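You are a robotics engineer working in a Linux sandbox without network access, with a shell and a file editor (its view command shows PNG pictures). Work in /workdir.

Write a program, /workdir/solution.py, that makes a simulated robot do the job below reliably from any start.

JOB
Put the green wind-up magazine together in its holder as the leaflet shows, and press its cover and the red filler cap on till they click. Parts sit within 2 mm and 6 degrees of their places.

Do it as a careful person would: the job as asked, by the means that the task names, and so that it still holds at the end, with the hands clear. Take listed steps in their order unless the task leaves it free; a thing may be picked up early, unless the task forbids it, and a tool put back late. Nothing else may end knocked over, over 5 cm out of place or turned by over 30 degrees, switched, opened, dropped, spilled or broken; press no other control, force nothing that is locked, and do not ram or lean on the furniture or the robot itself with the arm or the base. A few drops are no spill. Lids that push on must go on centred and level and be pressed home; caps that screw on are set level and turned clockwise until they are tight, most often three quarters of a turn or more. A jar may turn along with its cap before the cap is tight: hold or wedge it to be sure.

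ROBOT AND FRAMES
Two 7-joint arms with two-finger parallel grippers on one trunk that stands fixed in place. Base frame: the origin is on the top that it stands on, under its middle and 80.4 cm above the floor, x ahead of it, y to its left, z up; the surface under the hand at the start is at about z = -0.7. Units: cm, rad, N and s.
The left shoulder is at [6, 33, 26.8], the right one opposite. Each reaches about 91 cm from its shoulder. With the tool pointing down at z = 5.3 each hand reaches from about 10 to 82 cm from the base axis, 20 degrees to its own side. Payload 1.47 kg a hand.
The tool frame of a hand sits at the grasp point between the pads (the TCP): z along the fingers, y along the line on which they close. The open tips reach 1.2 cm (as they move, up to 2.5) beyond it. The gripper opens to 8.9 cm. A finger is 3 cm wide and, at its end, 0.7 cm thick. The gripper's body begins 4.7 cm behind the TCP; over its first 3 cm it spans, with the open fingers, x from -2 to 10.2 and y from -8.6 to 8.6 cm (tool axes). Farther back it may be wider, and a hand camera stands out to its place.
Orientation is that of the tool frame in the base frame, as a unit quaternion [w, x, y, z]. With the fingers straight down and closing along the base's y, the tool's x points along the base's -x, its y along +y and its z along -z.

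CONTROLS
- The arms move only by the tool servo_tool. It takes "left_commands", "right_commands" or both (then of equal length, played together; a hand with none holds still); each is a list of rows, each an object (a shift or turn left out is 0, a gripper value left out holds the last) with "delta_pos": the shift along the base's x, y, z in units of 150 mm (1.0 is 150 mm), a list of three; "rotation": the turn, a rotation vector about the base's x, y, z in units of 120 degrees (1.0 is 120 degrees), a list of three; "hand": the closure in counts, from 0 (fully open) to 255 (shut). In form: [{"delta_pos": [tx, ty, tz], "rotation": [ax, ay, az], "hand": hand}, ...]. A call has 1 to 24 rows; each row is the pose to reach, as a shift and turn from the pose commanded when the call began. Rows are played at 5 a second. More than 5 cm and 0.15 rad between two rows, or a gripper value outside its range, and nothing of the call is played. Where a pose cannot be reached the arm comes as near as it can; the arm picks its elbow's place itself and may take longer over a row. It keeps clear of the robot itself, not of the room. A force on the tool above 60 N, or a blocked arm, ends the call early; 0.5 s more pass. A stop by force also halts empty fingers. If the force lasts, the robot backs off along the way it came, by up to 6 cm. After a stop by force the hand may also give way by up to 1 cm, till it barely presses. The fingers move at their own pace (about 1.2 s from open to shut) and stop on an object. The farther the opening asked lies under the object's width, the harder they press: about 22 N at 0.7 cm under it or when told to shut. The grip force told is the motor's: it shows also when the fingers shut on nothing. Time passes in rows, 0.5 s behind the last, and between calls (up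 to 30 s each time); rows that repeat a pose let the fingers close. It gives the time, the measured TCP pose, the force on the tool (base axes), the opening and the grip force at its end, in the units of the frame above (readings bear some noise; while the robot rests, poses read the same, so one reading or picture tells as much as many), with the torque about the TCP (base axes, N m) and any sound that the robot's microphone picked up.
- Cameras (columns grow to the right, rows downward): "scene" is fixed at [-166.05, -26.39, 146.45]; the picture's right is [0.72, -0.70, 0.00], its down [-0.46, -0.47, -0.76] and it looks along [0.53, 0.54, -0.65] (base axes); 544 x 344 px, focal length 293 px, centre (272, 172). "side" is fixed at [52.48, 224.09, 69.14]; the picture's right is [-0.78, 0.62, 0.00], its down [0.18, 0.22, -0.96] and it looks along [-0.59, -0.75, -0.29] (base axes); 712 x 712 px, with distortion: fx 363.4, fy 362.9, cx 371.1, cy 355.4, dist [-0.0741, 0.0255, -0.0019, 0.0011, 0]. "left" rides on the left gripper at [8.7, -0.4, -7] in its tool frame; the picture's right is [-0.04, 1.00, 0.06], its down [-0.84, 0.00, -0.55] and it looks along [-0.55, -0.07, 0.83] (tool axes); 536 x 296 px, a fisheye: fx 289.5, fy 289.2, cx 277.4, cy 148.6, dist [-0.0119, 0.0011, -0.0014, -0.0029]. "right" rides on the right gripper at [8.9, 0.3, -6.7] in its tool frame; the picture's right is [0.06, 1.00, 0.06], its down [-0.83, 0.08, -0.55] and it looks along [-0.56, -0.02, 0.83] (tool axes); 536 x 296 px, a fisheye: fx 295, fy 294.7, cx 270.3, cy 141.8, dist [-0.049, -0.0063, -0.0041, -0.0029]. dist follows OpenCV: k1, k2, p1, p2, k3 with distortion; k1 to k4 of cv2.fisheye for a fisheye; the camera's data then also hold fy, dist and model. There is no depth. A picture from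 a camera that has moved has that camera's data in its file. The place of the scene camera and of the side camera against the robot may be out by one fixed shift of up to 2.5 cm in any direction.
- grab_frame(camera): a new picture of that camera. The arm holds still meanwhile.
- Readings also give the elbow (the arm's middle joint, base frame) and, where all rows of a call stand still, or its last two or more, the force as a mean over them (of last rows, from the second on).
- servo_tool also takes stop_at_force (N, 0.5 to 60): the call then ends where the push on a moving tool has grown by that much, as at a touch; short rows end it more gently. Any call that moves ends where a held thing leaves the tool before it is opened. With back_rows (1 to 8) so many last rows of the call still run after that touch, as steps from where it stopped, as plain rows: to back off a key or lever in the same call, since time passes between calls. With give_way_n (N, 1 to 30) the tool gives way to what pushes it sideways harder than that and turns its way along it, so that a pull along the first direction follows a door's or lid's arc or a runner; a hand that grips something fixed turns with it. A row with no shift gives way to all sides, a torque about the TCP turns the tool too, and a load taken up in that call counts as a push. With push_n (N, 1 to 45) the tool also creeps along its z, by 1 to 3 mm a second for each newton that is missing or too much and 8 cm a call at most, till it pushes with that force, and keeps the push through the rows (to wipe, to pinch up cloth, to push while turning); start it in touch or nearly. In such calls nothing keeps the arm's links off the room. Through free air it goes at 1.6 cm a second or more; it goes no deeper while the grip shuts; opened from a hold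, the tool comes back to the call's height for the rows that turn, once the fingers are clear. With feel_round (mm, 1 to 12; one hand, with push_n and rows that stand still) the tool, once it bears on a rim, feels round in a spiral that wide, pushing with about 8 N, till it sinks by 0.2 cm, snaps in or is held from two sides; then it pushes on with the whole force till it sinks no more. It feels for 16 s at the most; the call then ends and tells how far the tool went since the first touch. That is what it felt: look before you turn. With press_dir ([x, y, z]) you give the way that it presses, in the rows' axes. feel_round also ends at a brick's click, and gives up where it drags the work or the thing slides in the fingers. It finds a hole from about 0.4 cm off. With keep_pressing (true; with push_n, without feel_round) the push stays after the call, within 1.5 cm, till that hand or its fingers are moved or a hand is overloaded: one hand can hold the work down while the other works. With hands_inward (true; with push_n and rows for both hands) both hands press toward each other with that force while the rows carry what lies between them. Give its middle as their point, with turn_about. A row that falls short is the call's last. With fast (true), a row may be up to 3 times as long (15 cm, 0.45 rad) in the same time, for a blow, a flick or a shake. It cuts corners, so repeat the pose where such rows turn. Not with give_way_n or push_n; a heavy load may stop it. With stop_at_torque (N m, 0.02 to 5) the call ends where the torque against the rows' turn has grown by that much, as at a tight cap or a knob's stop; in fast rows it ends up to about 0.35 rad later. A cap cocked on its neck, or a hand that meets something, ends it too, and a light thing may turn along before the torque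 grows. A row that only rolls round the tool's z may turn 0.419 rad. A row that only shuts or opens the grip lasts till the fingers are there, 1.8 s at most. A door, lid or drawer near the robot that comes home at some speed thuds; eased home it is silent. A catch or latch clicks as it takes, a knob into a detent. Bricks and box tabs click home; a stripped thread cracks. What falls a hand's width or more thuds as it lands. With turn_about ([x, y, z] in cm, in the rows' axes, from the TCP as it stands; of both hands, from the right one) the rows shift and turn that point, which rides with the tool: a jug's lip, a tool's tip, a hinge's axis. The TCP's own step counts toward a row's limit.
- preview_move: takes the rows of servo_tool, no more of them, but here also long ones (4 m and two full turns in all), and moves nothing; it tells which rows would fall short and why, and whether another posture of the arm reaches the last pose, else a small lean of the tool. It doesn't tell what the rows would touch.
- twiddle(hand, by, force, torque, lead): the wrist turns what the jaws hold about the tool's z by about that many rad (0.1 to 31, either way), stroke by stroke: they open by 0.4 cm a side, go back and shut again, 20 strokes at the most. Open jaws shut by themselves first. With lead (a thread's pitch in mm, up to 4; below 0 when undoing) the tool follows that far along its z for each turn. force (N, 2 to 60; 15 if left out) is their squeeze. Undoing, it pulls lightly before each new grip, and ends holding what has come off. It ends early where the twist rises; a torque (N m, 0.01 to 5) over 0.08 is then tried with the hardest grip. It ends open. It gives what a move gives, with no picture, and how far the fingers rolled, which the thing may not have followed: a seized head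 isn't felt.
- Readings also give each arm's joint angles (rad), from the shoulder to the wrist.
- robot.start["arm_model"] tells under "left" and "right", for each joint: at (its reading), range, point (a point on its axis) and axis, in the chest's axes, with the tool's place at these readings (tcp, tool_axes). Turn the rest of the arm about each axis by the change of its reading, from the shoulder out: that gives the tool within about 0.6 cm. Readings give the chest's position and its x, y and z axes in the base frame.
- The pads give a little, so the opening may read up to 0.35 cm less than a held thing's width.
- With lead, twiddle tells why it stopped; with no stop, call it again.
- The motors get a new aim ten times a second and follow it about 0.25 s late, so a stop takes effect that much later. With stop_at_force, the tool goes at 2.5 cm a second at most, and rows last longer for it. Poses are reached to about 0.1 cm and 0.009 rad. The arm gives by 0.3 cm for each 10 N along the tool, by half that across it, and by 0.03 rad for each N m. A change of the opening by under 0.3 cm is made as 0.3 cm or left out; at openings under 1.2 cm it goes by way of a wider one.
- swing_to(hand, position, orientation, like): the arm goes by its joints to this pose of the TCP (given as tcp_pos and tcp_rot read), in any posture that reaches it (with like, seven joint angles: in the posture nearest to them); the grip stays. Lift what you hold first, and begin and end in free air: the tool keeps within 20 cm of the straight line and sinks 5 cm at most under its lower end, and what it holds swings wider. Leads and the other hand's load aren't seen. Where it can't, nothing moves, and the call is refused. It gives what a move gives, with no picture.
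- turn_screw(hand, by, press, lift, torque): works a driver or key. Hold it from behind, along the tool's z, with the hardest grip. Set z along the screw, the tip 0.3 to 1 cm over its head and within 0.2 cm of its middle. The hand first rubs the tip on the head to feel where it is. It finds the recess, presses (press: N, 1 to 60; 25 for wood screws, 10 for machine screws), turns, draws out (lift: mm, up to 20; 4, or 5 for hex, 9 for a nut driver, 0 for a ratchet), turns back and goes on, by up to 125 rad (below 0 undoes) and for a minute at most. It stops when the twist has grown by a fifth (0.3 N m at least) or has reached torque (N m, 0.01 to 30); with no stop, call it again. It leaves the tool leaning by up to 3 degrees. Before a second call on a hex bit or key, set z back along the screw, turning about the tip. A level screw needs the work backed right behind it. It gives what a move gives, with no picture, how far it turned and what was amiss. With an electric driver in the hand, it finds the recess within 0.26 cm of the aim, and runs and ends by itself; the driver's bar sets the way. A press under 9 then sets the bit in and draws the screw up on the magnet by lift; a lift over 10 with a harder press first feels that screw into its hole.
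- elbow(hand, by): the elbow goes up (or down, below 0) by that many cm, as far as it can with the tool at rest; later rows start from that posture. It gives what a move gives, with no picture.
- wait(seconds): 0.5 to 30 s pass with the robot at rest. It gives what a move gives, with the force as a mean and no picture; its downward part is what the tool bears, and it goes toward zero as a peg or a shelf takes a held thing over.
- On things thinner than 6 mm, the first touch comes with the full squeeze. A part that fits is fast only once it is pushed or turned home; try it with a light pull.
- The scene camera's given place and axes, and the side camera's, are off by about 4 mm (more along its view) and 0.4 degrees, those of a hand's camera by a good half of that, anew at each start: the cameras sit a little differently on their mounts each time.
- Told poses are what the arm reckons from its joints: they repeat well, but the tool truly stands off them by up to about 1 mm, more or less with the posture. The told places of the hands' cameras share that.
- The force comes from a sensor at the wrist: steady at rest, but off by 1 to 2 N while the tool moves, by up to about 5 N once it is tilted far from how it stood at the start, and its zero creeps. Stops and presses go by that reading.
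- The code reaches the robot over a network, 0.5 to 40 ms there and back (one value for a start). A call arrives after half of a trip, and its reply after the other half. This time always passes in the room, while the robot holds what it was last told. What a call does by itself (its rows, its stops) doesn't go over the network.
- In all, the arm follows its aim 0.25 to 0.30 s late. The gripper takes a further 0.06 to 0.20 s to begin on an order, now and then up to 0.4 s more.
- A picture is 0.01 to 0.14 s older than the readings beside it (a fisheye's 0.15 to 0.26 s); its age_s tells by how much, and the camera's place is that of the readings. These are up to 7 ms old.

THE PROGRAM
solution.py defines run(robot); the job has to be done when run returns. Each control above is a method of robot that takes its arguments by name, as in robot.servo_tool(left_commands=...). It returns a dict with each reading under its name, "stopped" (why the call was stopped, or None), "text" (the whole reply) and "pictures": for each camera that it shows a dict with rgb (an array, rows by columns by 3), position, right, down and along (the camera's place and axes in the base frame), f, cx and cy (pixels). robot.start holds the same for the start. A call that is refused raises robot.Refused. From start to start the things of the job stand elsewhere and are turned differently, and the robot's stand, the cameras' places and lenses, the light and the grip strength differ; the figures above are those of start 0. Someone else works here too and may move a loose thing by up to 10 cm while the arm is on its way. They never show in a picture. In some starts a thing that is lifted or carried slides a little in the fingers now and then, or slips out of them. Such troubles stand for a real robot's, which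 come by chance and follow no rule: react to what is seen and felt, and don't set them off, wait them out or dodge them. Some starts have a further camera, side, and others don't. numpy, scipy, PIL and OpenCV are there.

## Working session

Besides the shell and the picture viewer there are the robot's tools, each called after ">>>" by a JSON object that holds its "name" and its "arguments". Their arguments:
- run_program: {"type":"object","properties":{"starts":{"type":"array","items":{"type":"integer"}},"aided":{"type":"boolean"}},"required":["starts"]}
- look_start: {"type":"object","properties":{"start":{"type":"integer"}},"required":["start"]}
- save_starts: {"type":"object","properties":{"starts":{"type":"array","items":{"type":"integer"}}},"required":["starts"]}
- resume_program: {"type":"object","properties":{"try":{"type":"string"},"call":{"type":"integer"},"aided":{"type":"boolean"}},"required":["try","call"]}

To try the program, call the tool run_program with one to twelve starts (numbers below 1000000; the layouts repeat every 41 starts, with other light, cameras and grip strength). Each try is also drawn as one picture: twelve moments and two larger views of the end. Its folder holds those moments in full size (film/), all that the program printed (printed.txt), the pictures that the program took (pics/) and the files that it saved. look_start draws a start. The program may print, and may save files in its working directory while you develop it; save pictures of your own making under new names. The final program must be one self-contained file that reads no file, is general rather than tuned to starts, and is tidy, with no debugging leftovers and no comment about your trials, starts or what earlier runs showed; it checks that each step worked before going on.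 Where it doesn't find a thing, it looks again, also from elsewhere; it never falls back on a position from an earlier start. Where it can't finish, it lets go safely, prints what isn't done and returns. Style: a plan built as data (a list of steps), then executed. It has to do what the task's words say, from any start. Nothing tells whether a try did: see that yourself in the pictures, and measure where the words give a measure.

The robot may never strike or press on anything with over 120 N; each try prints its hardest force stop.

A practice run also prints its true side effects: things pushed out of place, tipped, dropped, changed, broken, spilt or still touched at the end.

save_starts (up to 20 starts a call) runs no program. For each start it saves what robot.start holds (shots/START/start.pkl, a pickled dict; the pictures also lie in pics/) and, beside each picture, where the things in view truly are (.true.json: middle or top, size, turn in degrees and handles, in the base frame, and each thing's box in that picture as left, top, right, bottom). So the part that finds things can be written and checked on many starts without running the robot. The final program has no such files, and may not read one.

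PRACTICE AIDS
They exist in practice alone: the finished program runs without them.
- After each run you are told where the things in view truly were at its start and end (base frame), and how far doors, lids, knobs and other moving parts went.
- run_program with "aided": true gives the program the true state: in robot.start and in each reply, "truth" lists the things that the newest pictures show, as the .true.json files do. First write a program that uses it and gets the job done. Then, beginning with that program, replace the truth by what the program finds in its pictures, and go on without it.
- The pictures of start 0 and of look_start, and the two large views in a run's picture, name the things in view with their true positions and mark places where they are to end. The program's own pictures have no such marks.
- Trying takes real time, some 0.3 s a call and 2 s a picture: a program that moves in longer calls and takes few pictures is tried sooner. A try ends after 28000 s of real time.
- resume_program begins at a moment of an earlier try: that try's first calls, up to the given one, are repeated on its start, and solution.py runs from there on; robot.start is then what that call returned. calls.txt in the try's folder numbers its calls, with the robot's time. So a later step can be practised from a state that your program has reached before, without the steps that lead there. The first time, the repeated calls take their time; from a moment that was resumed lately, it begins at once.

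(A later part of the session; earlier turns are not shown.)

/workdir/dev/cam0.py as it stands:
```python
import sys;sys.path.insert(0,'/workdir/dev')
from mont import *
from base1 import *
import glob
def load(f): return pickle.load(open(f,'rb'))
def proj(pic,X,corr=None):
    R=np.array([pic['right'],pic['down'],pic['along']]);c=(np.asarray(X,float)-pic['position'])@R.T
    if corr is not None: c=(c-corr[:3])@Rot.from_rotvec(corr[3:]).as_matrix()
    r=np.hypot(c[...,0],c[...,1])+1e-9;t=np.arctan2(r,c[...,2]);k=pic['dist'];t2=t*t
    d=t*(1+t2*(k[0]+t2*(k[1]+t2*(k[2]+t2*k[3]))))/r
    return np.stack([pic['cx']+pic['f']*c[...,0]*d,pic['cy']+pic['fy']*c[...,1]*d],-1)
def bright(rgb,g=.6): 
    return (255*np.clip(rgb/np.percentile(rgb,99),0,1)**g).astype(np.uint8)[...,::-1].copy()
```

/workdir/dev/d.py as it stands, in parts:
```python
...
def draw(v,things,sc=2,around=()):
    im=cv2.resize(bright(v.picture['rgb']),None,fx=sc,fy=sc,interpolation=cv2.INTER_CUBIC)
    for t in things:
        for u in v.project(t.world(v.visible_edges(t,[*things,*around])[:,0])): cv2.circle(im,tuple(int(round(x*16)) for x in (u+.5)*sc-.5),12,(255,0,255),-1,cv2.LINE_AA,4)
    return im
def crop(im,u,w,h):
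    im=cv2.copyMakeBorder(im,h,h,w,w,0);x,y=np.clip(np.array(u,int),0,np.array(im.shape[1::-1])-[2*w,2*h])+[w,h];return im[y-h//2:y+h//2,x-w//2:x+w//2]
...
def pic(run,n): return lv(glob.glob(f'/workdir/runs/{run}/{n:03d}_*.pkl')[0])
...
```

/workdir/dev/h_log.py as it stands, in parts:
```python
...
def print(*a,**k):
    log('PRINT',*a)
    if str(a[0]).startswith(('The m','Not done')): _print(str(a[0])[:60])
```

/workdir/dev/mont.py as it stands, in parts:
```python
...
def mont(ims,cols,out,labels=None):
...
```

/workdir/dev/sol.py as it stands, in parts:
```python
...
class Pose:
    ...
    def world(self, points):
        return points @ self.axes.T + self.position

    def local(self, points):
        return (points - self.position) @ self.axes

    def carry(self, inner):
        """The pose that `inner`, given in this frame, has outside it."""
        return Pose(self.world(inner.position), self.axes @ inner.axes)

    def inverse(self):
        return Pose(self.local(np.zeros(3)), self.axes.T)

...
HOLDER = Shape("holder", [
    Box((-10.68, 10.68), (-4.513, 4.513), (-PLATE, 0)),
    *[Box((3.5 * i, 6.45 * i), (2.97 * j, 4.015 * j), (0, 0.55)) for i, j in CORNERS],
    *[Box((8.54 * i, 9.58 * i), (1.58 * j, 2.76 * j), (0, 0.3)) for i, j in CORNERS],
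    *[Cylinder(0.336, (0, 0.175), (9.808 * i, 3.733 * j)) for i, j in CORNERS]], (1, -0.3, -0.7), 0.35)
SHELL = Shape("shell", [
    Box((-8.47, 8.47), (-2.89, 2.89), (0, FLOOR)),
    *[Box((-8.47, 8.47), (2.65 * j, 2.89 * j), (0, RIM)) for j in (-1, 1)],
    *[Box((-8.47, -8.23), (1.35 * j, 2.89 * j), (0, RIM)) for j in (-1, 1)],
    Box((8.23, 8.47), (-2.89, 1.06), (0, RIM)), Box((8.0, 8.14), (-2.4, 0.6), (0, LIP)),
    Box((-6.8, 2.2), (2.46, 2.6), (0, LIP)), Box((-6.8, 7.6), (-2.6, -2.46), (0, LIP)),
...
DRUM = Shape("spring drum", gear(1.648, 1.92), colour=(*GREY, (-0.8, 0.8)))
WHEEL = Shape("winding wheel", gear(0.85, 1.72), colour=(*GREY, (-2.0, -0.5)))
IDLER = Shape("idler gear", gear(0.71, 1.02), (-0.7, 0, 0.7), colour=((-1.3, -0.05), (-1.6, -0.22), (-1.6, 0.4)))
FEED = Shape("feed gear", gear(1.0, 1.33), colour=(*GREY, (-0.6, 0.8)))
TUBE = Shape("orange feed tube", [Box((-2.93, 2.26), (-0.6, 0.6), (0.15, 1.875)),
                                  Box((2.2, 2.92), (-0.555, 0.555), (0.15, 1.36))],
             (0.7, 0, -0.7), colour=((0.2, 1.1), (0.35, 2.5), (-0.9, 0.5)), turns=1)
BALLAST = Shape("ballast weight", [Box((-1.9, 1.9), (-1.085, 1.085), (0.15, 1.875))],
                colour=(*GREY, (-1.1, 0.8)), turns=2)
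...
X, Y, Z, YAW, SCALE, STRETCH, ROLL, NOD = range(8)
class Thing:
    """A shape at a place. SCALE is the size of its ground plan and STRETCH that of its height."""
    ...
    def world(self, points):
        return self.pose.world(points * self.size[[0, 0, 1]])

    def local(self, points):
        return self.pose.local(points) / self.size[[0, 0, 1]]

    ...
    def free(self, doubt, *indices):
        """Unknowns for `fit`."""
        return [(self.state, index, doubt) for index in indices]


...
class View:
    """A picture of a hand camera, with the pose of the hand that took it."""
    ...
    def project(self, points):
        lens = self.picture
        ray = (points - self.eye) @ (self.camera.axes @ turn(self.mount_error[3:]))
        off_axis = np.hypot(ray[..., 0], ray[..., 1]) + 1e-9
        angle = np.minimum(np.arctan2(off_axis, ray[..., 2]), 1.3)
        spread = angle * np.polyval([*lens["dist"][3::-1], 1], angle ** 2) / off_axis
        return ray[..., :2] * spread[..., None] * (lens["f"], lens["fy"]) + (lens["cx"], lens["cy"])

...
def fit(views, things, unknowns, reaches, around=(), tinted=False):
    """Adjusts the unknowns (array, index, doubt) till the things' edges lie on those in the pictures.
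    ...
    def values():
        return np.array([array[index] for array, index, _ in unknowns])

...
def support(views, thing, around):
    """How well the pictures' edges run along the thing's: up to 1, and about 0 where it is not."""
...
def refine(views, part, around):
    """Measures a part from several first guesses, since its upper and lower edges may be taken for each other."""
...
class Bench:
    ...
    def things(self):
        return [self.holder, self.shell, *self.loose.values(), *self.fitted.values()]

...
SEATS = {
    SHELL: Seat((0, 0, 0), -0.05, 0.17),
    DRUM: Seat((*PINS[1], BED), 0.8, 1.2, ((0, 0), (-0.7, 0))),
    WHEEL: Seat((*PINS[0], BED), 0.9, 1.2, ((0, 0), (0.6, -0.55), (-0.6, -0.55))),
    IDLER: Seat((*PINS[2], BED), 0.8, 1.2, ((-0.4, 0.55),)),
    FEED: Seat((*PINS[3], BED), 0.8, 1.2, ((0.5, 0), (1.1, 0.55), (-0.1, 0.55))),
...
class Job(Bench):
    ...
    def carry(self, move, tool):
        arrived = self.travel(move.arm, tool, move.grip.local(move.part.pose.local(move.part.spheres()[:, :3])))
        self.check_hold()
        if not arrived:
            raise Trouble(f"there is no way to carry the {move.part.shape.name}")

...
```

>>> {"name": "resume_program", "arguments": {"try": "034_start1028", "call": 413, "aided": true}}

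```text
start 1028: the program ran to its end; ended at 686 s after 2 calls; force stops 0; side effects: none; picture: runs/038_start1028/film.png
truly, at the start (base frame, cm): winding wheel middle [20.5, 6.0, 0.9], turned -92.0 degrees; spring drum middle [46.7, 2.1, 0.9], turned 48.0 degrees; idler gear middle [38.2, 22.9, 0.9], turned -133.0 degrees; feed gear middle [45.1, 32.1, 0.9], turned 102.0 degrees; orange feed tube middle [11.8, -6.4, 0.9], turned 101.0 degrees; ballast weight middle [45.9, -4.9, 0.9], turned 13.0 degrees; green magazine cover middle [38.3, 11.1, 0.7], turned 95.0 degrees; red filler cap middle [29.9, 28.0, 0.7], turned -109.0 degrees; yellow pellet bottle middle [52.9, 53.1, 7.0], turned 120.0 degrees; magazine leaflet middle [62.0, 17.3, 13.9], turned -83.0 degrees; pen pot middle [35.2, -20.5, 5.0], turned -74.0 degrees; green magazine shell middle [27.7, 12.1, 1.9], turned -84.0 degrees; brass thumb nut middle [32.1, -34.5, 5.3], turned -84.0 degrees
truly, at the end (base frame, cm): winding wheel middle [26.9, 19.5, 2.1], turned -100.0 degrees; spring drum middle [27.4, 15.7, 2.1], turned -28.0 degrees; idler gear middle [26.5, 12.8, 2.1], turned -144.0 degrees; feed gear middle [27.9, 10.8, 2.1], turned -35.0 degrees; orange feed tube middle [30.2, 6.1, 2.1], turned -84.0 degrees; ballast weight middle [46.1, -6.4, 1.1], turned -16.0 degrees; green magazine cover middle [38.3, 11.1, 0.7], turned 95.0 degrees; red filler cap middle [29.9, 28.0, 0.7], turned -109.0 degrees; green magazine shell middle [27.7, 12.1, 1.9], turned -84.0 degrees; pen pot middle [35.2, -20.5, 5.0], turned -74.0 degrees; magazine leaflet middle [62.0, 17.3, 13.9], turned -83.0 degrees; brass thumb nut middle [32.1, -34.5, 5.3], turned -84.0 degrees
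   orange feed tube [30.2, 6.1, 2.1] [1.2, 3.0] -84.0 0
   green magazine shell [27.7, 12.1, 1.9] [0.9, 2.9] -84.0 0
```

```bash
cd /workdir && cat dev/d.py | cut -c1-260; cat runs/034_start1028/pics/457_left.json | tr -d ' \n' | cut -c1-600; echo; ls runs/036_start1028/*.pkl | tail -32 | xargs -n1 basename | tr '\n' ' '; sed -n 1,75p src/d_fit.py
```

```text
import sys,os;sys.path.insert(0,'/workdir/dev')
from cam0 import load,bright,mont,glob,q2R,pickle,time
import sol
from sol import *
def view(f,me=None):
    d=load(f);h=d['hand'];r=d['read']
    v=View(d['pic'],Pose(np.array(r[h+'_tcp_pos'],float),q2R(r[h+'_tcp_rot'])),r[h+'_opening'],np.zeros(6) if me is None else me[h]);v.T=d['T'];v.hand=h;v.f=f;v.read=r;return v
def views(run,tag,me=None): return [view(f,me) for f in sorted(glob.glob(f'{run}/*_{tag}.pkl'))]
def draw(v,things,sc=2,around=()):
    im=cv2.resize(bright(v.picture['rgb']),None,fx=sc,fy=sc,interpolation=cv2.INTER_CUBIC)
    for t in things:
        for u in v.project(t.world(v.visible_edges(t,[*things,*around])[:,0])): cv2.circle(im,tuple(int(round(x*16)) for x in (u+.5)*sc-.5),12,(255,0,255),-1,cv2.LINE_AA,4)
    return im
def crop(im,u,w,h):
    im=cv2.copyMakeBorder(im,h,h,w,w,0);x,y=np.clip(np.array(u,int),0,np.array(im.shape[1::-1])-[2*w,2*h])+[w,h];return im[y-h//2:y+h//2,x-w//2:x+w//2]
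SH=dict((s.name,s) for s in(DRUM,WHEEL,IDLER,FEED,TUBE,BALLAST,COVER,CAP))
def true_size(T):
    if not all(k in T for k in('green magazine cover','winding wheel','red filler cap')): return (T['green magazine shell']['size'][0]/16.94,T['green magazine shell']['size'][2]/2.04)
    return (T['green magazine cover']['size'][0]/16.94,(T['green magazine cover']['size'][2]+T['green magazine shell']['size'][2]+T['winding wheel']['size'][2]+T['red filler cap']['size'][2])/(1.585+2.04+1.875+1.56))
def true_thing(T,shape):
    t=T[shape.name if shape.name in T else 'green magazine shell'];return Thing(shape,t['centre'][:2]+[t['foot_top_z'][0]],np.radians(t['yaw']),true_size(T))
np.set_printoptions(precision=2,suppress=True,linewidth=200)
class _R: pass
def arms_of(run):
    r=_R();r.start=load('/workdir/shots/%d/start.pkl'%(int(run.split('start')[-1])%41));return [Arm(r,h,dict(r.start)) for h in('right','left')]
def over(v,arms): return Overview(v,np.vstack([MAST]+[a.silhouette(np.array(v.read[a.side+'_joint angles'])) for a in arms]))
def prep(run):
    me={h:np.zeros(6) for h in('left','right')}
    V=views(run,'first',me)+views(run,'over',me)
    if len(V)<5: return None
    A=arms_of(run);O=[over(v,A) for v in V]
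    for o in O:
        h=o.spot_holder(-.5)
        if h and support([o.view],h,[in_holder(h)])>.3: break
    calibrate(V,h,h.free(1,X,Y,Z)+h.free(.05,YAW,SCALE));return O,h,V[-1].T
def lv(f):
    """view from a full run, with the program's beliefs"""
    d=load(f);v=view(f,d['me']);S=dict(SH,holder=HOLDER,shell=SHELL);v.things={}
    for n,st in d['things'].items(): t=Thing(S[n],st[:3]);t.state=st.copy();v.things[n]=t
    if 'shell' in v.things: v.things['shell'].state=v.things['holder'].state
    v.held=None
    if d['grip']: n,p,a=d['grip'];v.held=v.things[n]=v.things[n].moved_to(v.tool.carry(Pose(p,a).inverse()))
    return v
def pic(run,n): return lv(glob.glob(f'/workdir/runs/{run}/{n:03d}_*.pkl')[0])
def job_at(run,n):
    P=[pic(run,k) for k in range(1,n+1)];v=P[-1];r=_R();r.start=load('/workdir/shots/%d/start.pkl'%(int(run.split('start')[-1])%41));j=Job(r)
    j.arms[0].readings.update(v.read);me=load(v.f)['me']
    for a in j.arms:
        a.aim=a.pose;a.mount_error[:]=me[a.side];a.parking=np.array(([p for p in P if p.hand!=a.side] or [p for p in(pic(run,k) for k in range(n,min(n+15,len(glob.glob(f'/workdir/runs/{run}/*.pkl'))))) if p.hand!=a.side] or P)[-1].read[a.side+'_joint angles'])
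        if a.side==v.hand: j.working=a
    j.holder,j.shell=v.things['holder'],v.things['shell'];j.loose={t.shape:t for k,t in v.things.items() if k in SH}
    zone=WORK_ZONE*np.sign(j.holder.pose.axes[0,1]);j.space.allow(np.c_[j.holder.pose.world(zone),np.zeros(len(zone))])
    for p in P: p.mount_error=me[p.hand]
    j.O=[over(p,j.arms) for p in P if p.eye[2]>24 and 'cal' not in p.f];j.overviews=j.O[:];j.relief=Relief(j.holder,j.space.feet);j.surveys=1;[setattr(t,"merit",1.) for t in j.loose.values()];j.carve();return j
def relief_im(j,T):
    im=cv2.resize(cv2.applyColorMap((j.space.heights*8).astype(np.uint8),cv2.COLORMAP_TURBO)[::-1,::-1],None,fx=4,fy=4,interpolation=0)
    P=lambda x,y:(int((119.5-y)*4),int((99.5-x)*4))
    for n,t in T.items():
        if 'centre' not in t: continue
        Q=turn(np.radians(t['yaw'])*UP)[:2,:2];cv2.polylines(im,[np.array([P(*(t['centre'][:2]+Q@(np.array(k)*t['size'][:2])/2)) for k in((1,1),(1,-1),(-1,-1),(-1,1))])],True,(255,255,255))
    return crop(im,P(*j.holder.state[:2]),536,340)
def scatter(x,y,c,s,lab=''):
    im=np.full((330,420,3),255,np.uint8);x,y=np.array(x),np.array(y);P=lambda a,b:(int(30+380*(a-x.min())/np.ptp(x)),int(305-295*(b-y.min())/np.ptp(y)))
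    for v,ax in((x,0),(y,1)):
        st=[k for k in(.05,.1,.2,.5,1,2,5,10,20) if np.ptp(v)/k<13][0]
        for t in np.arange(np.ceil(v.min()/st)*st,v.max(),st):
            a,b=(P(t,y.min()),P(t,y.max())) if ax==0 else (P(x.min(),t),P(x.max(),t));cv2.line(im,a,b,(220,)*3);cv2.putText(im,'%g'%round(t,2),(a[0]-8,a[1]+14) if ax==0 else (2,a[1]),0,.33,(0,0,0))
    K=dict(g=(0,170,0),c=(255,200,0),k=(0,0,0),r=(0,0,255),m=(255,0,255))
    for a,b,k,r in zip(x,y,c,np.broadcast_to(s,len(x))): cv2.circle(im,P(a,b),int(r),K[k],-1,cv2.LINE_AA)
    cv2.putText(im,lab,(120,328),0,.38,(0,0,0));return im
{"position":[36.3,7.51,17.9],"right":[0.0179,-0.9998,0.0089],"down":[-0.8132,-0.0093,0.582],"along":[-0.5817,-0.0177,-0.8132],"f":291.8,"cx":262.7,"cy":150.1,"fy":291.5,"dist":[-0.0408,-0.0056,-0.0012,-0.0029],"model":"fisheye","age_s":0.241}

054_feed.pkl 055_feed.pkl 056_tube.pkl 057_tube.pkl 058_tube.pkl 059_tube.pkl 060_tube.pkl 061_tube.pkl 062_tube.pkl 063_tube.pkl 064_tube.pkl 065_tube.pkl 066_tube.pkl 067_weight.pkl 068_weight.pkl 069_weight.pkl 070_weight.pkl 071_weight.pkl 072_weight.pkl 073_cover.pkl 074_cover.pkl 075_cover.pkl 076_cover.pkl 077_cover.pkl 078_cover.pkl 079_cover.pkl 080_cap.pkl 081_cap.pkl 082_cap.pkl 083_cap.pkl 084_cap.pkl 085_cap.pkl # ---------------------------------------------------------------- measuring

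def sample(image, pixels, interpolation=cv2.INTER_LINEAR):
    count = pixels.size // 2
    grid = np.resize(pixels.astype(np.float32), (count // 256 + 1, 256, 2))
    found = cv2.remap(image, grid, None, interpolation, borderMode=cv2.BORDER_REPLICATE)
    return found.reshape(-1, *image.shape[2:])[:count].reshape(pixels.shape[:-1] + image.shape[2:])


def edge_field(image, valid=...):
    """The direction across the edge at each pixel, as a doubled angle; about 1 long where the edge is clear."""
    slopes = cv2.Scharr(image, -1, 1, 0) + 1j * cv2.Scharr(image, -1, 0, 1)
    energy = (np.abs(slopes) ** 2).sum(2)
    field = (slopes ** 2).sum(2) / (energy + 8 * np.median(energy[valid]) + 0.1)
    return np.dstack([field.real, field.imag]).astype(np.float32)


def across_field(along):
    """What `edge_field` reads on edges that run in these directions."""
    x, y = unit(along).T
    return np.c_[y * y - x * x, -2 * x * y]


class View:
    """A picture of a hand camera, with the pose of the hand that took it."""

    def __init__(self, picture, tool, opening, mount_error):
        self.picture, self.tool, self.opening, self.mount_error = picture, tool, opening, mount_error
        self.camera = Pose(np.array(picture["position"], float),
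                           np.array([picture["right"], picture["down"], picture["along"]], float).T)
        colours = np.asarray(picture["rgb"], np.float32)
        self.image = cv2.GaussianBlur(colours / colours.mean(), (0, 0), 0.6)
        self.field = edge_field(self.image)
        self.open = np.pad(np.ones(np.subtract(colours.shape[:2], 10), np.uint8), 5)  # the pixels that count

    @property
    def eye(self):
        return self.camera.world(self.mount_error[:3])

    @cached_property
    def crisp_field(self):
        """The edge field for a coarse search, with the broad slopes of shadows taken out."""
        field = self.field * self.open[..., None]
        return cv2.GaussianBlur(field, (0, 0), 1.2) - 0.8 * cv2.GaussianBlur(field, (0, 0), 4)

    def project(self, points):
        lens = self.picture
        ray = (points - self.eye) @ (self.camera.axes @ turn(self.mount_error[3:]))
        off_axis = np.hypot(ray[..., 0], ray[..., 1]) + 1e-9
        angle = np.minimum(np.arctan2(off_axis, ray[..., 2]), 1.3)
        spread = angle * np.polyval([*lens["dist"][3::-1], 1], angle ** 2) / off_axis
        return ray[..., :2] * spread[..., None] * (lens["f"], lens["fy"]) + (lens["cx"], lens["cy"])

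    def blot_out(self, spheres):
        for *centre, radius in spheres:
            away = centre - self.eye
            ring = COMPASS @ np.linalg.svd(away[None])[2][1:]
            rays = unit(away) * np.sqrt(max(away @ away - radius ** 2, 1)) + radius * ring
            if (unit(rays) @ self.camera.axes[:, 2]).max() > 0.5:
                cv2.fillPoly(self.open, [self.project(self.eye + rays).astype(np.int32)], 0)

    def sees(self, points):
        """Which points are in the picture and not behind the fingers."""
        seen = sample(self.open, self.project(points), cv2.INTER_NEAREST) > 0
        seen &= unit(points - self.eye) @ self.camera.axes[:, 2] > 0.55
        points, eye = self.tool.local(points), self.tool.local(self.eye)
        half, end = self.opening / 2, tip_reach(self.opening)
        for side in (-1, 1):
            seen &= ~Box((-1.5, 1.5), (side * half, side * (half + 1.1)), (end - 5, end)).hides(points, eye, 0.2)
        return seen & ~Box((-1.5, 1.5), (-9, 9), (-15, end - 4.5)).hides(points, eye, 0.2)

    def visible_edges(self, thing, around):
        edges = thing.edges(self.eye)
        points = thing.world(edges[:, 0])
        seen = self.sees(points) & ~thing.hides(points, self.eye)
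```

```bash
cd /workdir/dev && cat > t71.py <<'E'
from d import *
import json
ref=pic('036_start1028',72);print(ref.hand)
refl=[pic('036_start1028',n) for n in range(60,80)];ref=[r for r in refl if r.hand=='left'][-1]
c2t=ref.camera.inverse().carry(ref.tool)
ims=[]
for n,op in((423,8.88),(447,2.3),(457,8.88),(483,6)):
    p=json.load(open(f'/workdir/runs/034_start1028/pics/{n}_left.json'));p['rgb']=cv2.imread(f'/workdir/runs/034_start1028/pics/{n}_left.png')[...,::-1].copy()
    cam=Pose(np.array(p['position']),np.array([p['right'],p['down'],p['along']]).T)
    v=View(p,cam.carry(c2t),op,ref.mount_error)
    h=Thing(HOLDER,np.zeros(3));h.state=ref.things['holder'].state.copy();sh=Thing(SHELL,np.zeros(3));sh.state=h.state
    parts={s:Thing(s,sh.world(np.array(SEATS[s].at)),h.state[YAW],h.size) for s in(DRUM,WHEEL,IDLER,FEED,TUBE)+((BALLAST,) if n>450 else ())}
    fit([v],[h,sh],h.free(.1,X,Y)+h.free(.01,Z,YAW),(4,3,2,1.5),list(parts.values()))
    for s in(FEED,TUBE):
        t=parts[s];refine([v],t,[h,sh]+[x for x in parts.values() if x is not t]);print(n,s.name,sh.local(t.position)-SEATS[s].at,'%.2f'%support([v],t,[h,sh]))
    im=draw(v,[parts[TUBE]],3,[sh]);ims.append(crop(im,v.project(parts[TUBE].middle)*3,600,500))
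mont(ims,2,'c.png',['423','447','457','483'])
E
OMP_NUM_THREADS=1 python t71.py; sed -n '380,470p' ../runs/034_start1028/calls.txt | awk '{printf "%s:%s:%s ", $1,$2,substr($4,1,2)}'
```

```text
left
423 feed gear [-0.02  0.01  0.01] 0.72
423 orange feed tube [-0.01  0.01  0.01] 0.73
447 feed gear [-0.05  0.01  0.01] 0.56
447 orange feed tube [-0.01  0.04  0.02] 0.78
457 feed gear [ 0.02 -0.01  0.01] 0.66
457 orange feed tube [0.06 0.01 0.01] 0.62
483 feed gear [ 0.02 -0.01  0.01] 0.51
483 orange feed tube [ 0.07 -0.03  0.  ] 0.80
380:636.4:gr 381:637.8:sw 382:639.1:sw 383:640.1:wa 384:640.1:gr 385:642.9:se 386:644.2:sw 387:645.5:sw 388:646.5:wa 389:646.5:gr 390:649.9:se 391:650.9:wa 392:651.0:gr 393:652.4:se 394:656.0:se 395:657.7:se 396:658.7:wa 397:658.7:gr 398:660.5:se 399:661.8:sw 400:663.1:sw 401:664.4:sw 402:665.4:wa 403:665.4:gr 404:667.3:se 405:672.2:se 406:673.5:se 407:674.9:se 408:675.8:se 409:677.8:se 410:681.8:se 411:683.7:se 412:684.7:wa 413:684.8:gr 414:686.1:sw 415:687.3:sw 416:688.3:wa 417:688.3:gr 418:692.6:sw 419:695.2:sw 420:696.2:wa 421:696.2:gr 422:698.1:se 423:704.2:sw 424:705.2:wa 425:705.2:gr 426:708.7:se 427:709.7:wa 428:709.7:gr 429:711.0:se 430:714.6:se 431:716.3:se 432:717.3:wa 433:717.4:gr 434:719.1:se 435:721.5:sw 436:723.8:sw 437:724.8:wa 438:724.8:gr 439:727.2:se 440:730.9:se 441:732.2:se 442:733.6:se 443:734.5:se 444:736.7:se 445:740.7:se 446:742.7:se 447:743.7:wa 448:743.7:gr 449:744.7:sw 450:745.6:se 451:748.0:se 452:751.8:se 453:754.9:se 454:755.9:se 455:757.2:se 456:760.4:se 457:761.3:se 458:762.8:se 459:765.9:se 460:766.9:se 461:768.3:se 462:769.5:se 463:770.4:se 464:772.5:sw 465:774.1:sw 466:776.5:se 467:777.5:wa 468:777.5:gr 469:778.9:sw 470:780.1:sw 
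```

View /workdir/dev/c.png

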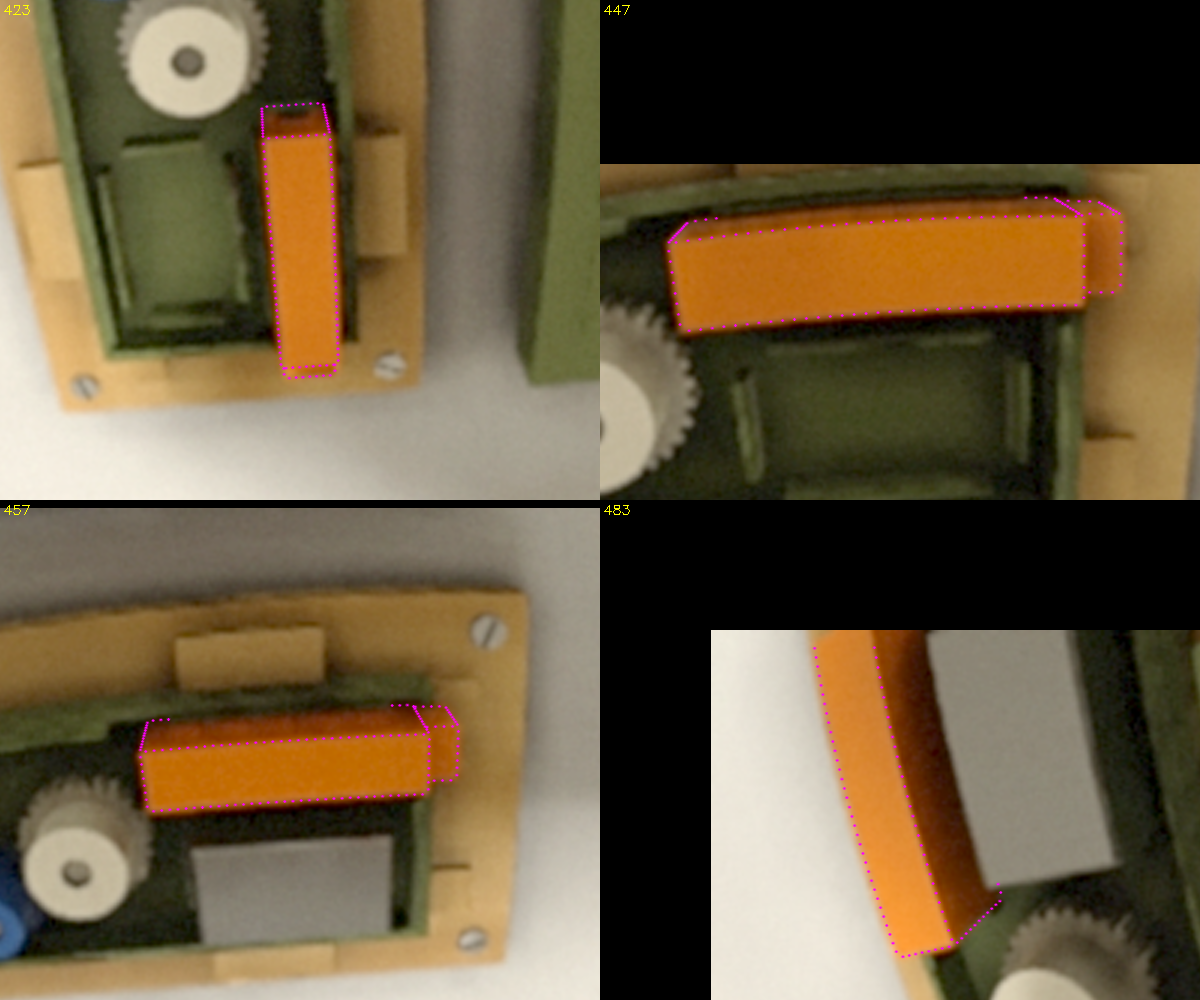

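```bash
cd /workdir; awk '/===== lay the cover/,/===== press the cover/' runs/036_start1024/log.txt | grep -v "^support\|^route\|^find_part" | sed "s/{'stopped.*/STOP/; s/green magazine //g; s/'stop_at_force'/f/" | cut -c1-130 | sed -n '76,175p' | grep -v "servo\|swing" ; cat > dev/t72.py <<'E'
import glob,pickle,numpy as np
R=[]
for d in sorted(glob.glob('/workdir/runs/0[23][0-9]_*')):
    if d.split('/')[3][:3]<'024': continue
    F=sorted(glob.glob(d+'/*_cover.pkl'))
    if len(F)<3 or not glob.glob(d+'/*_cap.pkl'): continue
    out=[]
    for f in F[-2:]:
        x=pickle.load(open(f,'rb'));T=x['T'];h=x['things']['holder'];a=np.array([np.cos(h[3]),np.sin(h[3])])
        g=lambda n:(np.array(T[n]['centre'][:2])-h[:2])@a
        out.append((g('green magazine cover'),np.mean([g('winding wheel')+7.119*h[4],g('spring drum')+3.483*h[4],g('feed gear')-1.341*h[4],g('green magazine shell')]),g('orange feed tube')-5.82*h[4]))
    R.append((out[1][0],out[0][1],out[0][2]))
R=np.array(R);print(len(R),R.mean(0),R.std(0));print('cover-shell',np.sort(R[:,0]-R[:,1]).round(2));print('cover-tube',np.sort(R[:,0]-R[:,2]).round(2))
E
python dev/t72.py
```

```text
  #411 pic 072_cover
 inhand true -0.01,-0.04,-0.03 yaw 1
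sight_holder [ 0.004 -0.015 -0.     0.004] (0.0s)
lower insert 0.67 xy [-0.023 -0.056] (0.0s)
  #416 pic 073_cover
 inhand true -0.04,0.05,0.53 yaw -0 TILT 1
lower insert 0.75 xy [ 0.047 -0.011] (0.0s)
lower insert 0.70 xy [0.011 0.034] (0.0s)
lower insert 0.35 xy [-0.023  0.049] (0.0s)
lower insert 0.39 xy [-0.017  0.004] (0.0s)
lower insert 0.59 xy [0.007 0.017] (0.0s)
lower insert 0.45 xy [-0.002 -0.053] (0.0s)
lower insert 0.34 xy [-0.032  0.069] (0.0s)
PRINT Trying to lay the cover on: the cover did not go in.
lower put_down 0.37 xy [0.091 0.066] (0.0s)
  #448 pic 074_cover
  #452 pic 075_cover
best_move cover right seat=True room 1.8 pitch 0.00  (0.1s)
  #455 pic 076_cover
  #458 pic 077_cover
  #461 pic 078_cover
locate_shell m0.52 apart 0.08 true 0.04,-0.02,0.08 yaw -0 (2.1s)
  #465 pic 079_cover
  #468 pic 080_cover
lower pick -0.04 xy [ 0.042 -0.01 ] (0.0s)
  #473 pic 081_cover
measure_grip [-0.011  0.007 -0.015] w 0.02 (0.0s)
  #477 pic 082_cover
 inhand true 0.03,0.03,0.07 yaw 0
sight_holder [ 0.007 -0.049 -0.     0.002] (0.0s)
lower insert -0.06 xy [0.033 0.042] (0.0s)
lower touch 0.02 xy [-0.022 -0.001] (0.0s)
  #487 pic 083_cover
sight_holder [-0.034  0.059  0.002 -0.003] (0.0s)
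RESULT true -0.02,-0.04,0.19 yaw 1
===== press the cover till it clicks #487
54 [-0.00690578 -0.01111394  0.05421427] [0.05478555 0.05267867 0.0762104 ]
cover-shell [-0.11 -0.11 -0.08 -0.08 -0.07 -0.06 -0.06 -0.05 -0.05 -0.05 -0.05 -0.04
 -0.04 -0.03 -0.02 -0.02 -0.02 -0.02 -0.02 -0.01 -0.01 -0.01 -0.01 -0.01
 -0.   -0.    0.    0.    0.01  0.01  0.01  0.01  0.02  0.02  0.02  0.02
  0.02  0.03  0.03  0.04  0.04  0.05  0.05  0.05  0.06  0.07  0.07  0.07
  0.08  0.08  0.08  0.09  0.09  0.13]
cover-tube [-0.2  -0.2  -0.17 -0.15 -0.15 -0.15 -0.15 -0.14 -0.14 -0.13 -0.13 -0.12
 -0.12 -0.12 -0.12 -0.12 -0.11 -0.1  -0.09 -0.09 -0.09 -0.08 -0.08 -0.07
 -0.07 -0.06 -0.06 -0.06 -0.05 -0.04 -0.04 -0.04 -0.03 -0.03 -0.03 -0.03
 -0.03 -0.02 -0.02 -0.02 -0.02 -0.01  0.    0.01  0.01  0.01  0.02  0.02
  0.02  0.02  0.03  0.05  0.06  0.11]
```

```bash
cd /workdir && cat src/h_bench.py
```

```text
# ---------------------------------------------------------------- moving about and looking

NO_LOAD = np.zeros((0, 3))
SURVEY_HEIGHT = 46
ALL_ROUND = np.radians([0, 180, 25, -25, 155, -155, 55, -55, 125, -125, 90, -90])
# Corners of the zone round the holder that the arms may use: along the bench, and toward the wall behind it.
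WORK_ZONE = np.array([(side * x, y, 0) for side in (-1, 1) for x, y in ((64, -58), (66, 0), (55, 26), (20, 33))])
# The plainest last, when the places of the others are taken.
PARTS = (COVER, TUBE, CAP, IDLER, WHEEL, FEED, DRUM, BALLAST)
# The hand leans over the magazine only where the arm is cramped: pitches, and the most room that each counts for.
LEANS = {0: np.inf, 0.12: 1.2, -0.12: 1.2, 0.22: 1.05, -0.22: 1.05, 0.35: 0.9, -0.35: 0.9}


def tips_on(point, axes):
    """The tool's pose with the shut fingers on the point; if they lean, with their lower corner."""
    corner = np.clip(-10 * axes[2, 0], -1.2, 1.2)
    return Pose(point + 0.25 * abs(axes[2, 0]) * UP - axes @ (corner, 0, tip_reach(0)), axes)


class Bench:
    """The two arms, of which one works while the other is parked, and what they know of the bench."""

    def __init__(self, robot):
        readings = dict(robot.start)
        self.arms = [Arm(robot, side, readings) for side in ("right", "left")]
        self.space = Space(self.arms)
        self.working = None
        self.holder = self.shell = self.relief = None
        self.holder_for = {}  # the holder's state as each calibrated arm measures it
        self.too_far = None   # an arm that cannot look at the holder from enough sides to work in it
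        self.overviews = []   # not yet taken into the relief
        self.refuted = []     # sightings that a close look did not bear out
        self.upset = set()    # shapes that may have toppled or been lifted out of place
        self.surveys = self.setbacks = 0
        self.loose, self.fitted = {}, {}

    @property
    def things(self):
        return [self.holder, self.shell, *self.loose.values(), *self.fitted.values()]

    @property
    def level(self):
        """The height of the bench top, on which the robot stands too."""
        return self.holder.world(-PLATE * UP)[2] if self.holder else -0.5

    def ground(self, pose):
        """The height of the bench or the holder under the pose."""
        return self.holder.state[Z] if self.holder.covers(pose.position, -1) else self.level

    def others(self, shape):
        return [thing for thing in self.things if thing.shape is not shape]

    def travel(self, arm, goal, load=NO_LOAD, least=-1.0):
        """Takes the hand to the goal; False if there is no way with that much room."""
        if self.working is not arm and not self.withdraw():
            return False
        room, stops = self.space.route(arm, goal, load)
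        if room < least and self.working and self.get_clear(arm, load):
            room, stops = self.space.route(arm, goal, load)
        if room >= least:
            self.working = arm
            if all(arm.swing(pose, joints) for pose, joints in stops):
                return True
            arm.refused.append(goal.position)
        arm.barred.append(goal)
        return False

    def withdraw(self, least=-1.0):
        """Takes the working arm back to where it was parked; False if there is no way with that much room."""
        arm = self.working
        if arm:
            goal = arm.chain(arm.parking)[2]
            arm.barred = [pose for pose in arm.barred if pose.apart(goal) > 2]
            if self.travel(arm, goal, least=least):
                self.working = None
        return not self.working

    def retreat(self, arm, distance):
        """Draws the hand straight up, or back along its fingers if that leaves more room."""
        ways = arm.aim.shifted(distance * UP), arm.aim.backed_off(distance)
        arm.slide(max(ways, key=lambda pose: min(1.0, self.space.room_at(arm, [pose], arm.opening))), 2.0)

    def get_clear(self, arm, load):
        """Takes the hand out of a tight spot or an awkward lean; False if it is in neither."""
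        tight = self.space.room(arm, [arm.joints], arm.opening) < 1
        awkward = arm.aim.axes[2, 2] > -0.8 and not len(load)
        if tight:
            self.retreat(arm, 5)
        if awkward:
            arm.straighten()
        return tight or awkward

    def lift_bars(self):
        """Lets the arms try those poses again that they have failed to reach."""
        for arm in self.arms:
            arm.barred, arm.refused = [], []

    def park(self, arm, work):
        """Moves the arm high up, away from the place of work and as far to its own side as it may go."""
        side, places = np.sign(arm.shoulder[1]), []
        for radius, outward, twist in product((26, 33, 40), np.linspace(-0.6, 1.5, 8), (-2, 0, 2)):
            pose = arm.from_polar(radius, side * outward, 56, twist, 0)
            if self.space.room_at(arm, [pose], FULL_OPENING) >= AMPLE:
                merit = np.hypot(*(pose.position - work)[:2]) + 10 * outward - abs(twist - arm.polar(arm.aim)[3])
                places.append((merit, pose))
        for _, pose in sorted(places, key=lambda place: -place[0])[:12]:
            if self.travel(arm, pose, least=0):
                break
        arm.parking, self.working = arm.joints, None

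    def choose(self, offers, arms=()):
        """Of `offers(arm)`, each (room, choice), the first with ample room or else the roomiest, with its arm.

        The working arm is preferred.
        """
        best = -np.inf, None, None
        for arm in sorted(arms or self.arms, key=lambda arm: arm is not self.working):
            handicap = 0.2 * abs(best[0]) if best[1] else 0.0
            for room, choice in offers(arm):
                if min(room, AMPLE) > best[0] + handicap:
                    best, handicap = (room, arm, choice), 0.01
                if best[0] >= AMPLE:
                    return best
        return best

    def view(self, target, distances, slants, headings):
        """A picture of the target from the first of these places that leaves room, or None."""
        def offers(arm):
            for distance, heading in product(distances, headings):
                pose = arm.looking_at(target, distance, heading, slant)
                if self.space.sight_gap(arm, pose, target) > 1.5:
                    yield self.space.room_at(arm, [pose], FULL_OPENING, NO_LOAD), pose

        for slant in slants:
            for _ in range(3):
                room, arm, pose = self.choose(offers)
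                if room < 1:
                    break
                if self.travel(arm, pose):
                    arm.set_opening(FULL_OPENING)
                    return Overview(arm.look(), np.vstack([MAST, *[each.silhouette(each.joints) for each in self.arms]]))
        return None

    def overview(self, spot, heading, distances=(SURVEY_HEIGHT,)):
        """Adds a picture from above the spot, if possible with the hand at that heading; None if out of reach."""
        overview = self.view(np.r_[spot[:2], self.level], distances, (0, 0.25, 0.5), heading + ALL_ROUND)
        if overview:
            self.overviews.append(overview)
        return overview

    def find_holder(self):
        """Searches the bench ahead, and trusts a sighting from right above, or one that an earlier picture bears out."""
        ahead, sighted = np.array([24.0, 6.0, 0.0]), []
        for arm in self.arms:
            arm.rise(TALLEST + 8, 3.0)
            arm.parking = arm.joints
        self.park(self.arms[1], ahead)
        for offset in ((0, 0, 0), (0, 24, 0), (0, -18, 0), (12, 8, 0), (-8, 0, 0), (4, 42, 0), (0, 14, 0)):
            spot = ahead + offset
            for _ in range(3):
                overview = self.overview(spot, np.pi + 1.5 * self.setbacks, (SURVEY_HEIGHT, 55))
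                holder = overview and overview.spot_holder(self.level)
                if not holder:
                    break
                expected = any(np.linalg.norm(holder.position - place) < 9 for place in [spot, *sighted])
                if expected and support([overview.view], holder, [in_holder(holder)]) > FAIR:
                    self.holder, self.shell = holder, in_holder(holder)
                    return
                spot = holder.position
                sighted.append(spot)
        raise Trouble("the holder with the green shell was not found")

    def make_room(self):
        zone = WORK_ZONE * np.sign(self.holder.pose.axes[0, 1])
        self.space.allow(np.c_[self.holder.pose.world(zone), np.zeros(len(zone))])
        for arm in sorted(self.arms, key=lambda arm: arm is not self.working):
            self.park(arm, self.holder.position)

    def unseen_spots(self):
        """Spots round the holder that none of the overviews shows, those amid the largest patch first."""
        grid = ground_grid((0, 0), 36, 2, 0).reshape(-1, 3)
        spots = self.holder.pose.at_height(self.level + 1).world(grid[(np.hypot(*grid.T[:2]) < 35) & (abs(grid[:, 1]) < 21)])
        spots = spots[~np.any([overview.shows(spots) for overview in self.overviews], axis=0)]
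        spots = [spot for spot in spots if gap_between(beads(spot, spot, 0, 1), self.space.posts) > 2]
        return sorted(spots, key=lambda spot: -np.sum(np.linalg.norm(spots - spot, axis=1) < 7))

    def survey(self):
        """Finds the loose parts and what else stands round the holder. Each survey looks from other places."""
        aside = COMPASS[19 * self.surveys % len(COMPASS)] * 7 * bool(self.surveys)
        heading = self.holder.state[YAW] + np.pi / 2 + self.surveys
        for spot in ((0, -12), (26, -8), (24, 13), (0, 13), (-26, 13), (-28, -8)):
            self.overview(self.holder.pose.world(np.r_[spot + aside, 0]), heading)
        if not self.overviews:
            raise Trouble("no hand can look at the bench")
        for _ in range(4):
            any(self.overview(spot, heading, (SURVEY_HEIGHT, 36)) for spot in self.unseen_spots()[2::5])
        if not self.surveys:
            calibrate([overview.view for overview in self.overviews], self.holder,
                      self.holder.free(1, X, Y, Z) + self.holder.free(0.05, YAW, SCALE))
            self.relief = Relief(self.holder, self.space.feet)
        # Every third survey starts afresh, in case one part has been taken for another.
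        self.loose = {shape: part for shape, part in self.loose.items() if part.merit > CLEAR and self.surveys % 3}
        for shape in PARTS:
            if shape not in self.fitted and shape not in self.loose:
                self.recognise(shape, self.holder.position, 45, FAINT)
        self.carve()
        self.surveys += 1

    def times_refuted(self, shape, place):
        return sum(wrong.shape is shape and np.linalg.norm(wrong.position - place) < 1.5 for wrong in self.refuted)

    def recognise(self, shape, centre, radius, needed):
        """Notes where the part lies on the bench, if the overviews show it with the needed merit; gives the merit."""
        def doubt(place):
            if np.linalg.norm(place - centre) > radius:
                return 1.0
            towering = self.surveys > 0 and self.space.height_at(place) > 15
            # The corners of the arms' foot plates look like the weight.
            on_plate = shape is BALLAST and np.all(abs(place[:2] - self.space.feet[1:]) < (8.5, 7), axis=1).any()
            return 0.25 * sum([towering, on_plate, self.times_refuted(shape, place)])

        last = self.loose.pop(shape, Thing(shape, centre))
        like = Thing(shape, last.pose.at_height(self.level).position, last.state[YAW], self.holder.size, last.merit)
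        merit, part = find_part(self.overviews, like, self.others(shape), doubt)
        if merit > needed:
            self.loose[shape], part.merit = part, merit
        return merit

    def keep_track(self, sought):
        """Notes it if the overviews show that someone has moved one of the other loose parts."""
        for shape, part in list(self.loose.items()):
            if shape not in (sought, SHELL) and any(overview.shows(part.middle[None]) for overview in self.overviews):
                self.recognise(shape, part.position, 11, FAIR)
                if shape not in self.loose or np.linalg.norm(self.loose[shape].position - part.position) < 1:
                    self.loose[shape] = part

    def carve(self):
        kit = [self.holder, *[part for part in self.loose.values() if part.merit > CLEAR]]
        while self.overviews:
            self.relief.carve(self.overviews.pop(), self.level, kit)
        self.space.set_relief(self.relief.heights(), self.level)

    def perched(self, pose):
        return pose.position[2] > self.level + 0.3 or pose.axes[2, 2] < 0.995

    def locate(self, shape):
        """Finds the part afresh near its last known place; a lost one by a new survey, or else on the holder."""
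        needed = FAIR
        if shape not in self.loose:
            self.survey()
            needed = FAINT
        last, merit = self.loose.get(shape, Thing(shape, self.holder.position, self.holder.state[YAW], self.holder.size)), 0.0
        heading = self.holder.state[YAW] + np.pi / 2 + self.setbacks * np.pi
        for quarter, distances in ((0, (30, 38, SURVEY_HEIGHT)), (np.pi / 2, (38, SURVEY_HEIGHT))):
            if (merit < CLEAR or shape in self.upset) and self.overview(last.position, heading + quarter, distances):
                merit = self.recognise(shape, last.position, 15, needed)
        latest = self.overviews[-1:]
        likely = last.merit > CLEAR or needed == FAINT  # else a new survey is worth more than a closer look
        if shape in self.upset or (merit < FAIR and likely) or (merit < CLEAR and self.holder.covers(last.position, 4)):
            self.examine(self.loose[shape] if merit > CLEAR else last, FAIR if shape in self.upset else CLEAR)
        if shape in self.loose:
            self.keep_track(shape)
        self.carve()
        if shape not in self.loose:
            if needed == FAINT:
                self.refuted.clear()
            raise Trouble(f"the {shape.name} was not found")
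        if shape.turns == 1 and not self.perched(self.loose[shape].pose):
            self.orient(self.loose[shape], latest)
        return self.loose[shape]

    def look_round(self, target):
        """Close pictures of the target from three sides."""
        sides = self.holder.state[YAW] + self.setbacks + np.array([1.2, 3.3, 5.1])
        return list(filter(None, (self.view(target, (20, 27), (0.5, 0.25), side + ALL_ROUND[[0, 2, 3, 6, 7]]) for side in sides)))

    def locate_shell(self):
        last = self.loose.get(SHELL, self.shell)
        last = last.moved_to(last.pose.at_height(self.ground(last.pose)))
        shell = shell_near([overview.view for overview in self.look_round(last.position)], last)
        if shell.merit < FAIR:
            raise Trouble("the shell was not found")
        return shell

    def examine(self, last, needed):
        """Looks closely for a part that may have toppled, or may lie on the holder or in the magazine."""
        def merit(part):
            return part.merit - 0.01 * np.linalg.norm(part.middle - last.middle) - 0.25 * self.times_refuted(part.shape, part.position)

        overviews, part = list(self.overviews), last
        for _ in range(2):
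            target = part.middle
            overviews += self.look_round(target)
            part = max(possible_lies(overviews, last, self.holder, self.others(last.shape)), key=merit, default=None)
            if not part or np.linalg.norm(part.middle - target) < 5:
                break
        if part and merit(part) > needed:
            self.loose[last.shape] = part

    def orient(self, part, overviews):
        """Tells the part's two ends apart, with the help of a picture from its side."""
        side = self.view(part.position + UP, (19, 26, 34), (0.55, 0.3), part.state[YAW] + np.pi / 2 + ALL_ROUND)
        views = [overview.view for overview in [*overviews, side] if overview]
        self.loose[part.shape] = right_way_round(views, part, self.others(part.shape))

    def free_places(self, part, angles=ALL_ROUND):
        """The part at places on the bench near the holder where it has 2.5 cm to spare all round, the nearest first."""
        spots = [self.holder.pose.world(np.array([x, y, 0.0])) for x, y in product(range(-21, 22, 7), (-14, -10, 0, 10, 14))]
        others = np.vstack([self.space.posts, *[other.spheres() for other in self.others(part.shape)]])
        for spot in sorted(spots, key=lambda spot: np.linalg.norm(spot - part.position)):
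            if any(other.covers(spot) for other in self.others(part.shape)):
                continue
            for angle in angles:
                there = part.moved_to(Pose(spot, self.holder.pose.axes).at_height(self.level).turned(angle))
                if gap_between(there.spheres(), others) > 2.5 and self.space.above_relief(there.spheres() + (0, 0, 3, 0)) > 2.9:
                    yield there

    def hover(self, arm, points):
        """Takes the finger tips to 3 cm over the first of the points at which there is room; gives that point."""
        def offers(arm):
            headings = sorted(self.holder.state[YAW] + ALL_ROUND, key=lambda heading: -np.sum(tool_axes(heading) * arm.aim.axes))
            for (pitch, worth), point, heading in product(LEANS.items(), points, headings):
                poses = [tips_on(point + height * UP, tool_axes(heading, pitch)) for height in (3, 0)]
                yield min(worth, self.space.room_at(arm, poses, arm.opening)), (point, poses[0])

        for _ in range(3):
            _, _, choice = self.choose(offers, [arm])
            if choice and self.travel(arm, choice[1]):
                return choice[0]
        raise Trouble(f"the {arm.side} hand found no way to the holder")

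    def touch(self, arm, point, tolerance):
        """Lowers the shut fingers onto the point; gives how much higher than that they met something."""
        goal = tips_on(point, arm.aim.axes)
        arm.slide(goal.shifted(2.2 * UP))
        arm.set_opening(0)
        return arm.lower(goal, tolerance, tolerance)

    def feel(self, arm, points):
        """How much higher one of the points is felt than it was seen."""
        point = self.hover(arm, points)
        higher = self.touch(arm, point, 0.8)
        arm.rise(point[2] + 7)
        if not -0.7 < higher < 0.4 + 0.1 * min(self.setbacks, 3):
            raise Trouble("the work was not felt at the height at which it was seen")
        return higher

    def calibration_views(self, arm):
        """Pictures of the holder from far and from near, in directions that differ as much as there is room for."""
        def roomy(distance, slants):
            poses = [arm.looking_at(self.holder.position, distance, heading, slant)
                     for heading, slant in product(np.radians(np.arange(0, 360, 20)), slants)]
            return [pose for pose in poses if self.space.room_at(arm, [pose], FULL_OPENING, NO_LOAD) >= 2]

        near = roomy(19, (-0.05, 0.55))
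        if len(near) < 8:
            near += roomy(27, (0.55, 0.8))
        chosen = near[:1]
        while len(chosen) < min(6, len(near)):
            chosen.append(max(near, key=lambda pose: min(
                np.linalg.norm((pose.axes - other.axes) * [[1], [1], [2.5]]) for other in chosen)))
        chosen.sort(key=lambda pose: arm.polar(pose)[3])
        chosen[:0] = sorted(roomy(38, (0, 0.3)), key=lambda pose: arm.polar(pose)[3])[:1]
        arm.set_opening(FULL_OPENING)
        return [arm.look() for pose in chosen if self.travel(arm, pose, least=1.0)]

    def calibrate(self, arm):
        """Measures the holder, and the mounting of the arm's camera: the ground plan by sight and heights by touch."""
        if arm in self.holder_for:
            self.holder.state[:] = self.holder_for[arm]
            return
        views, around, first = self.calibration_views(arm), self.things[2:], not self.holder_for
        holder = self.holder.moved_to(self.holder.pose)
        plan = holder.free(1, X, Y) + holder.free(0.05, YAW) + holder.free(0.05, SCALE) * first
        heights = holder.free(1, Z) + holder.free(0.05, STRETCH) * first
        if len(views) < 3 or calibrate(views, holder, plan + heights, around) < 0.25:
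            self.too_far = arm
            raise Trouble(f"the {arm.side} camera could not be calibrated on the holder")
        if first and support(views, in_holder(holder), around) < support(
                views, in_holder(holder.moved_to(holder.pose.turned(np.pi))), around):
            holder.state[YAW] += np.pi
        self.holder.state[:] = holder.state
        spots = [there.position for there in self.free_places(Thing(FINGER_TIPS, holder.position), [0])]
        higher = self.feel(arm, np.roll(spots, -self.setbacks, axis=0))
        if first:
            pins = holder.world(np.c_[PINS, np.full(len(PINS), PIN_TOP)])
            holder.state[STRETCH] += (self.feel(arm, pins[[1, 0]]) - higher) / (PIN_TOP + PLATE)
        holder.state[Z] = self.level + higher + PLATE * holder.state[STRETCH]
        calibrate(views, holder, plan, around)
        self.holder.state[:] = self.holder_for[arm] = holder.state
```

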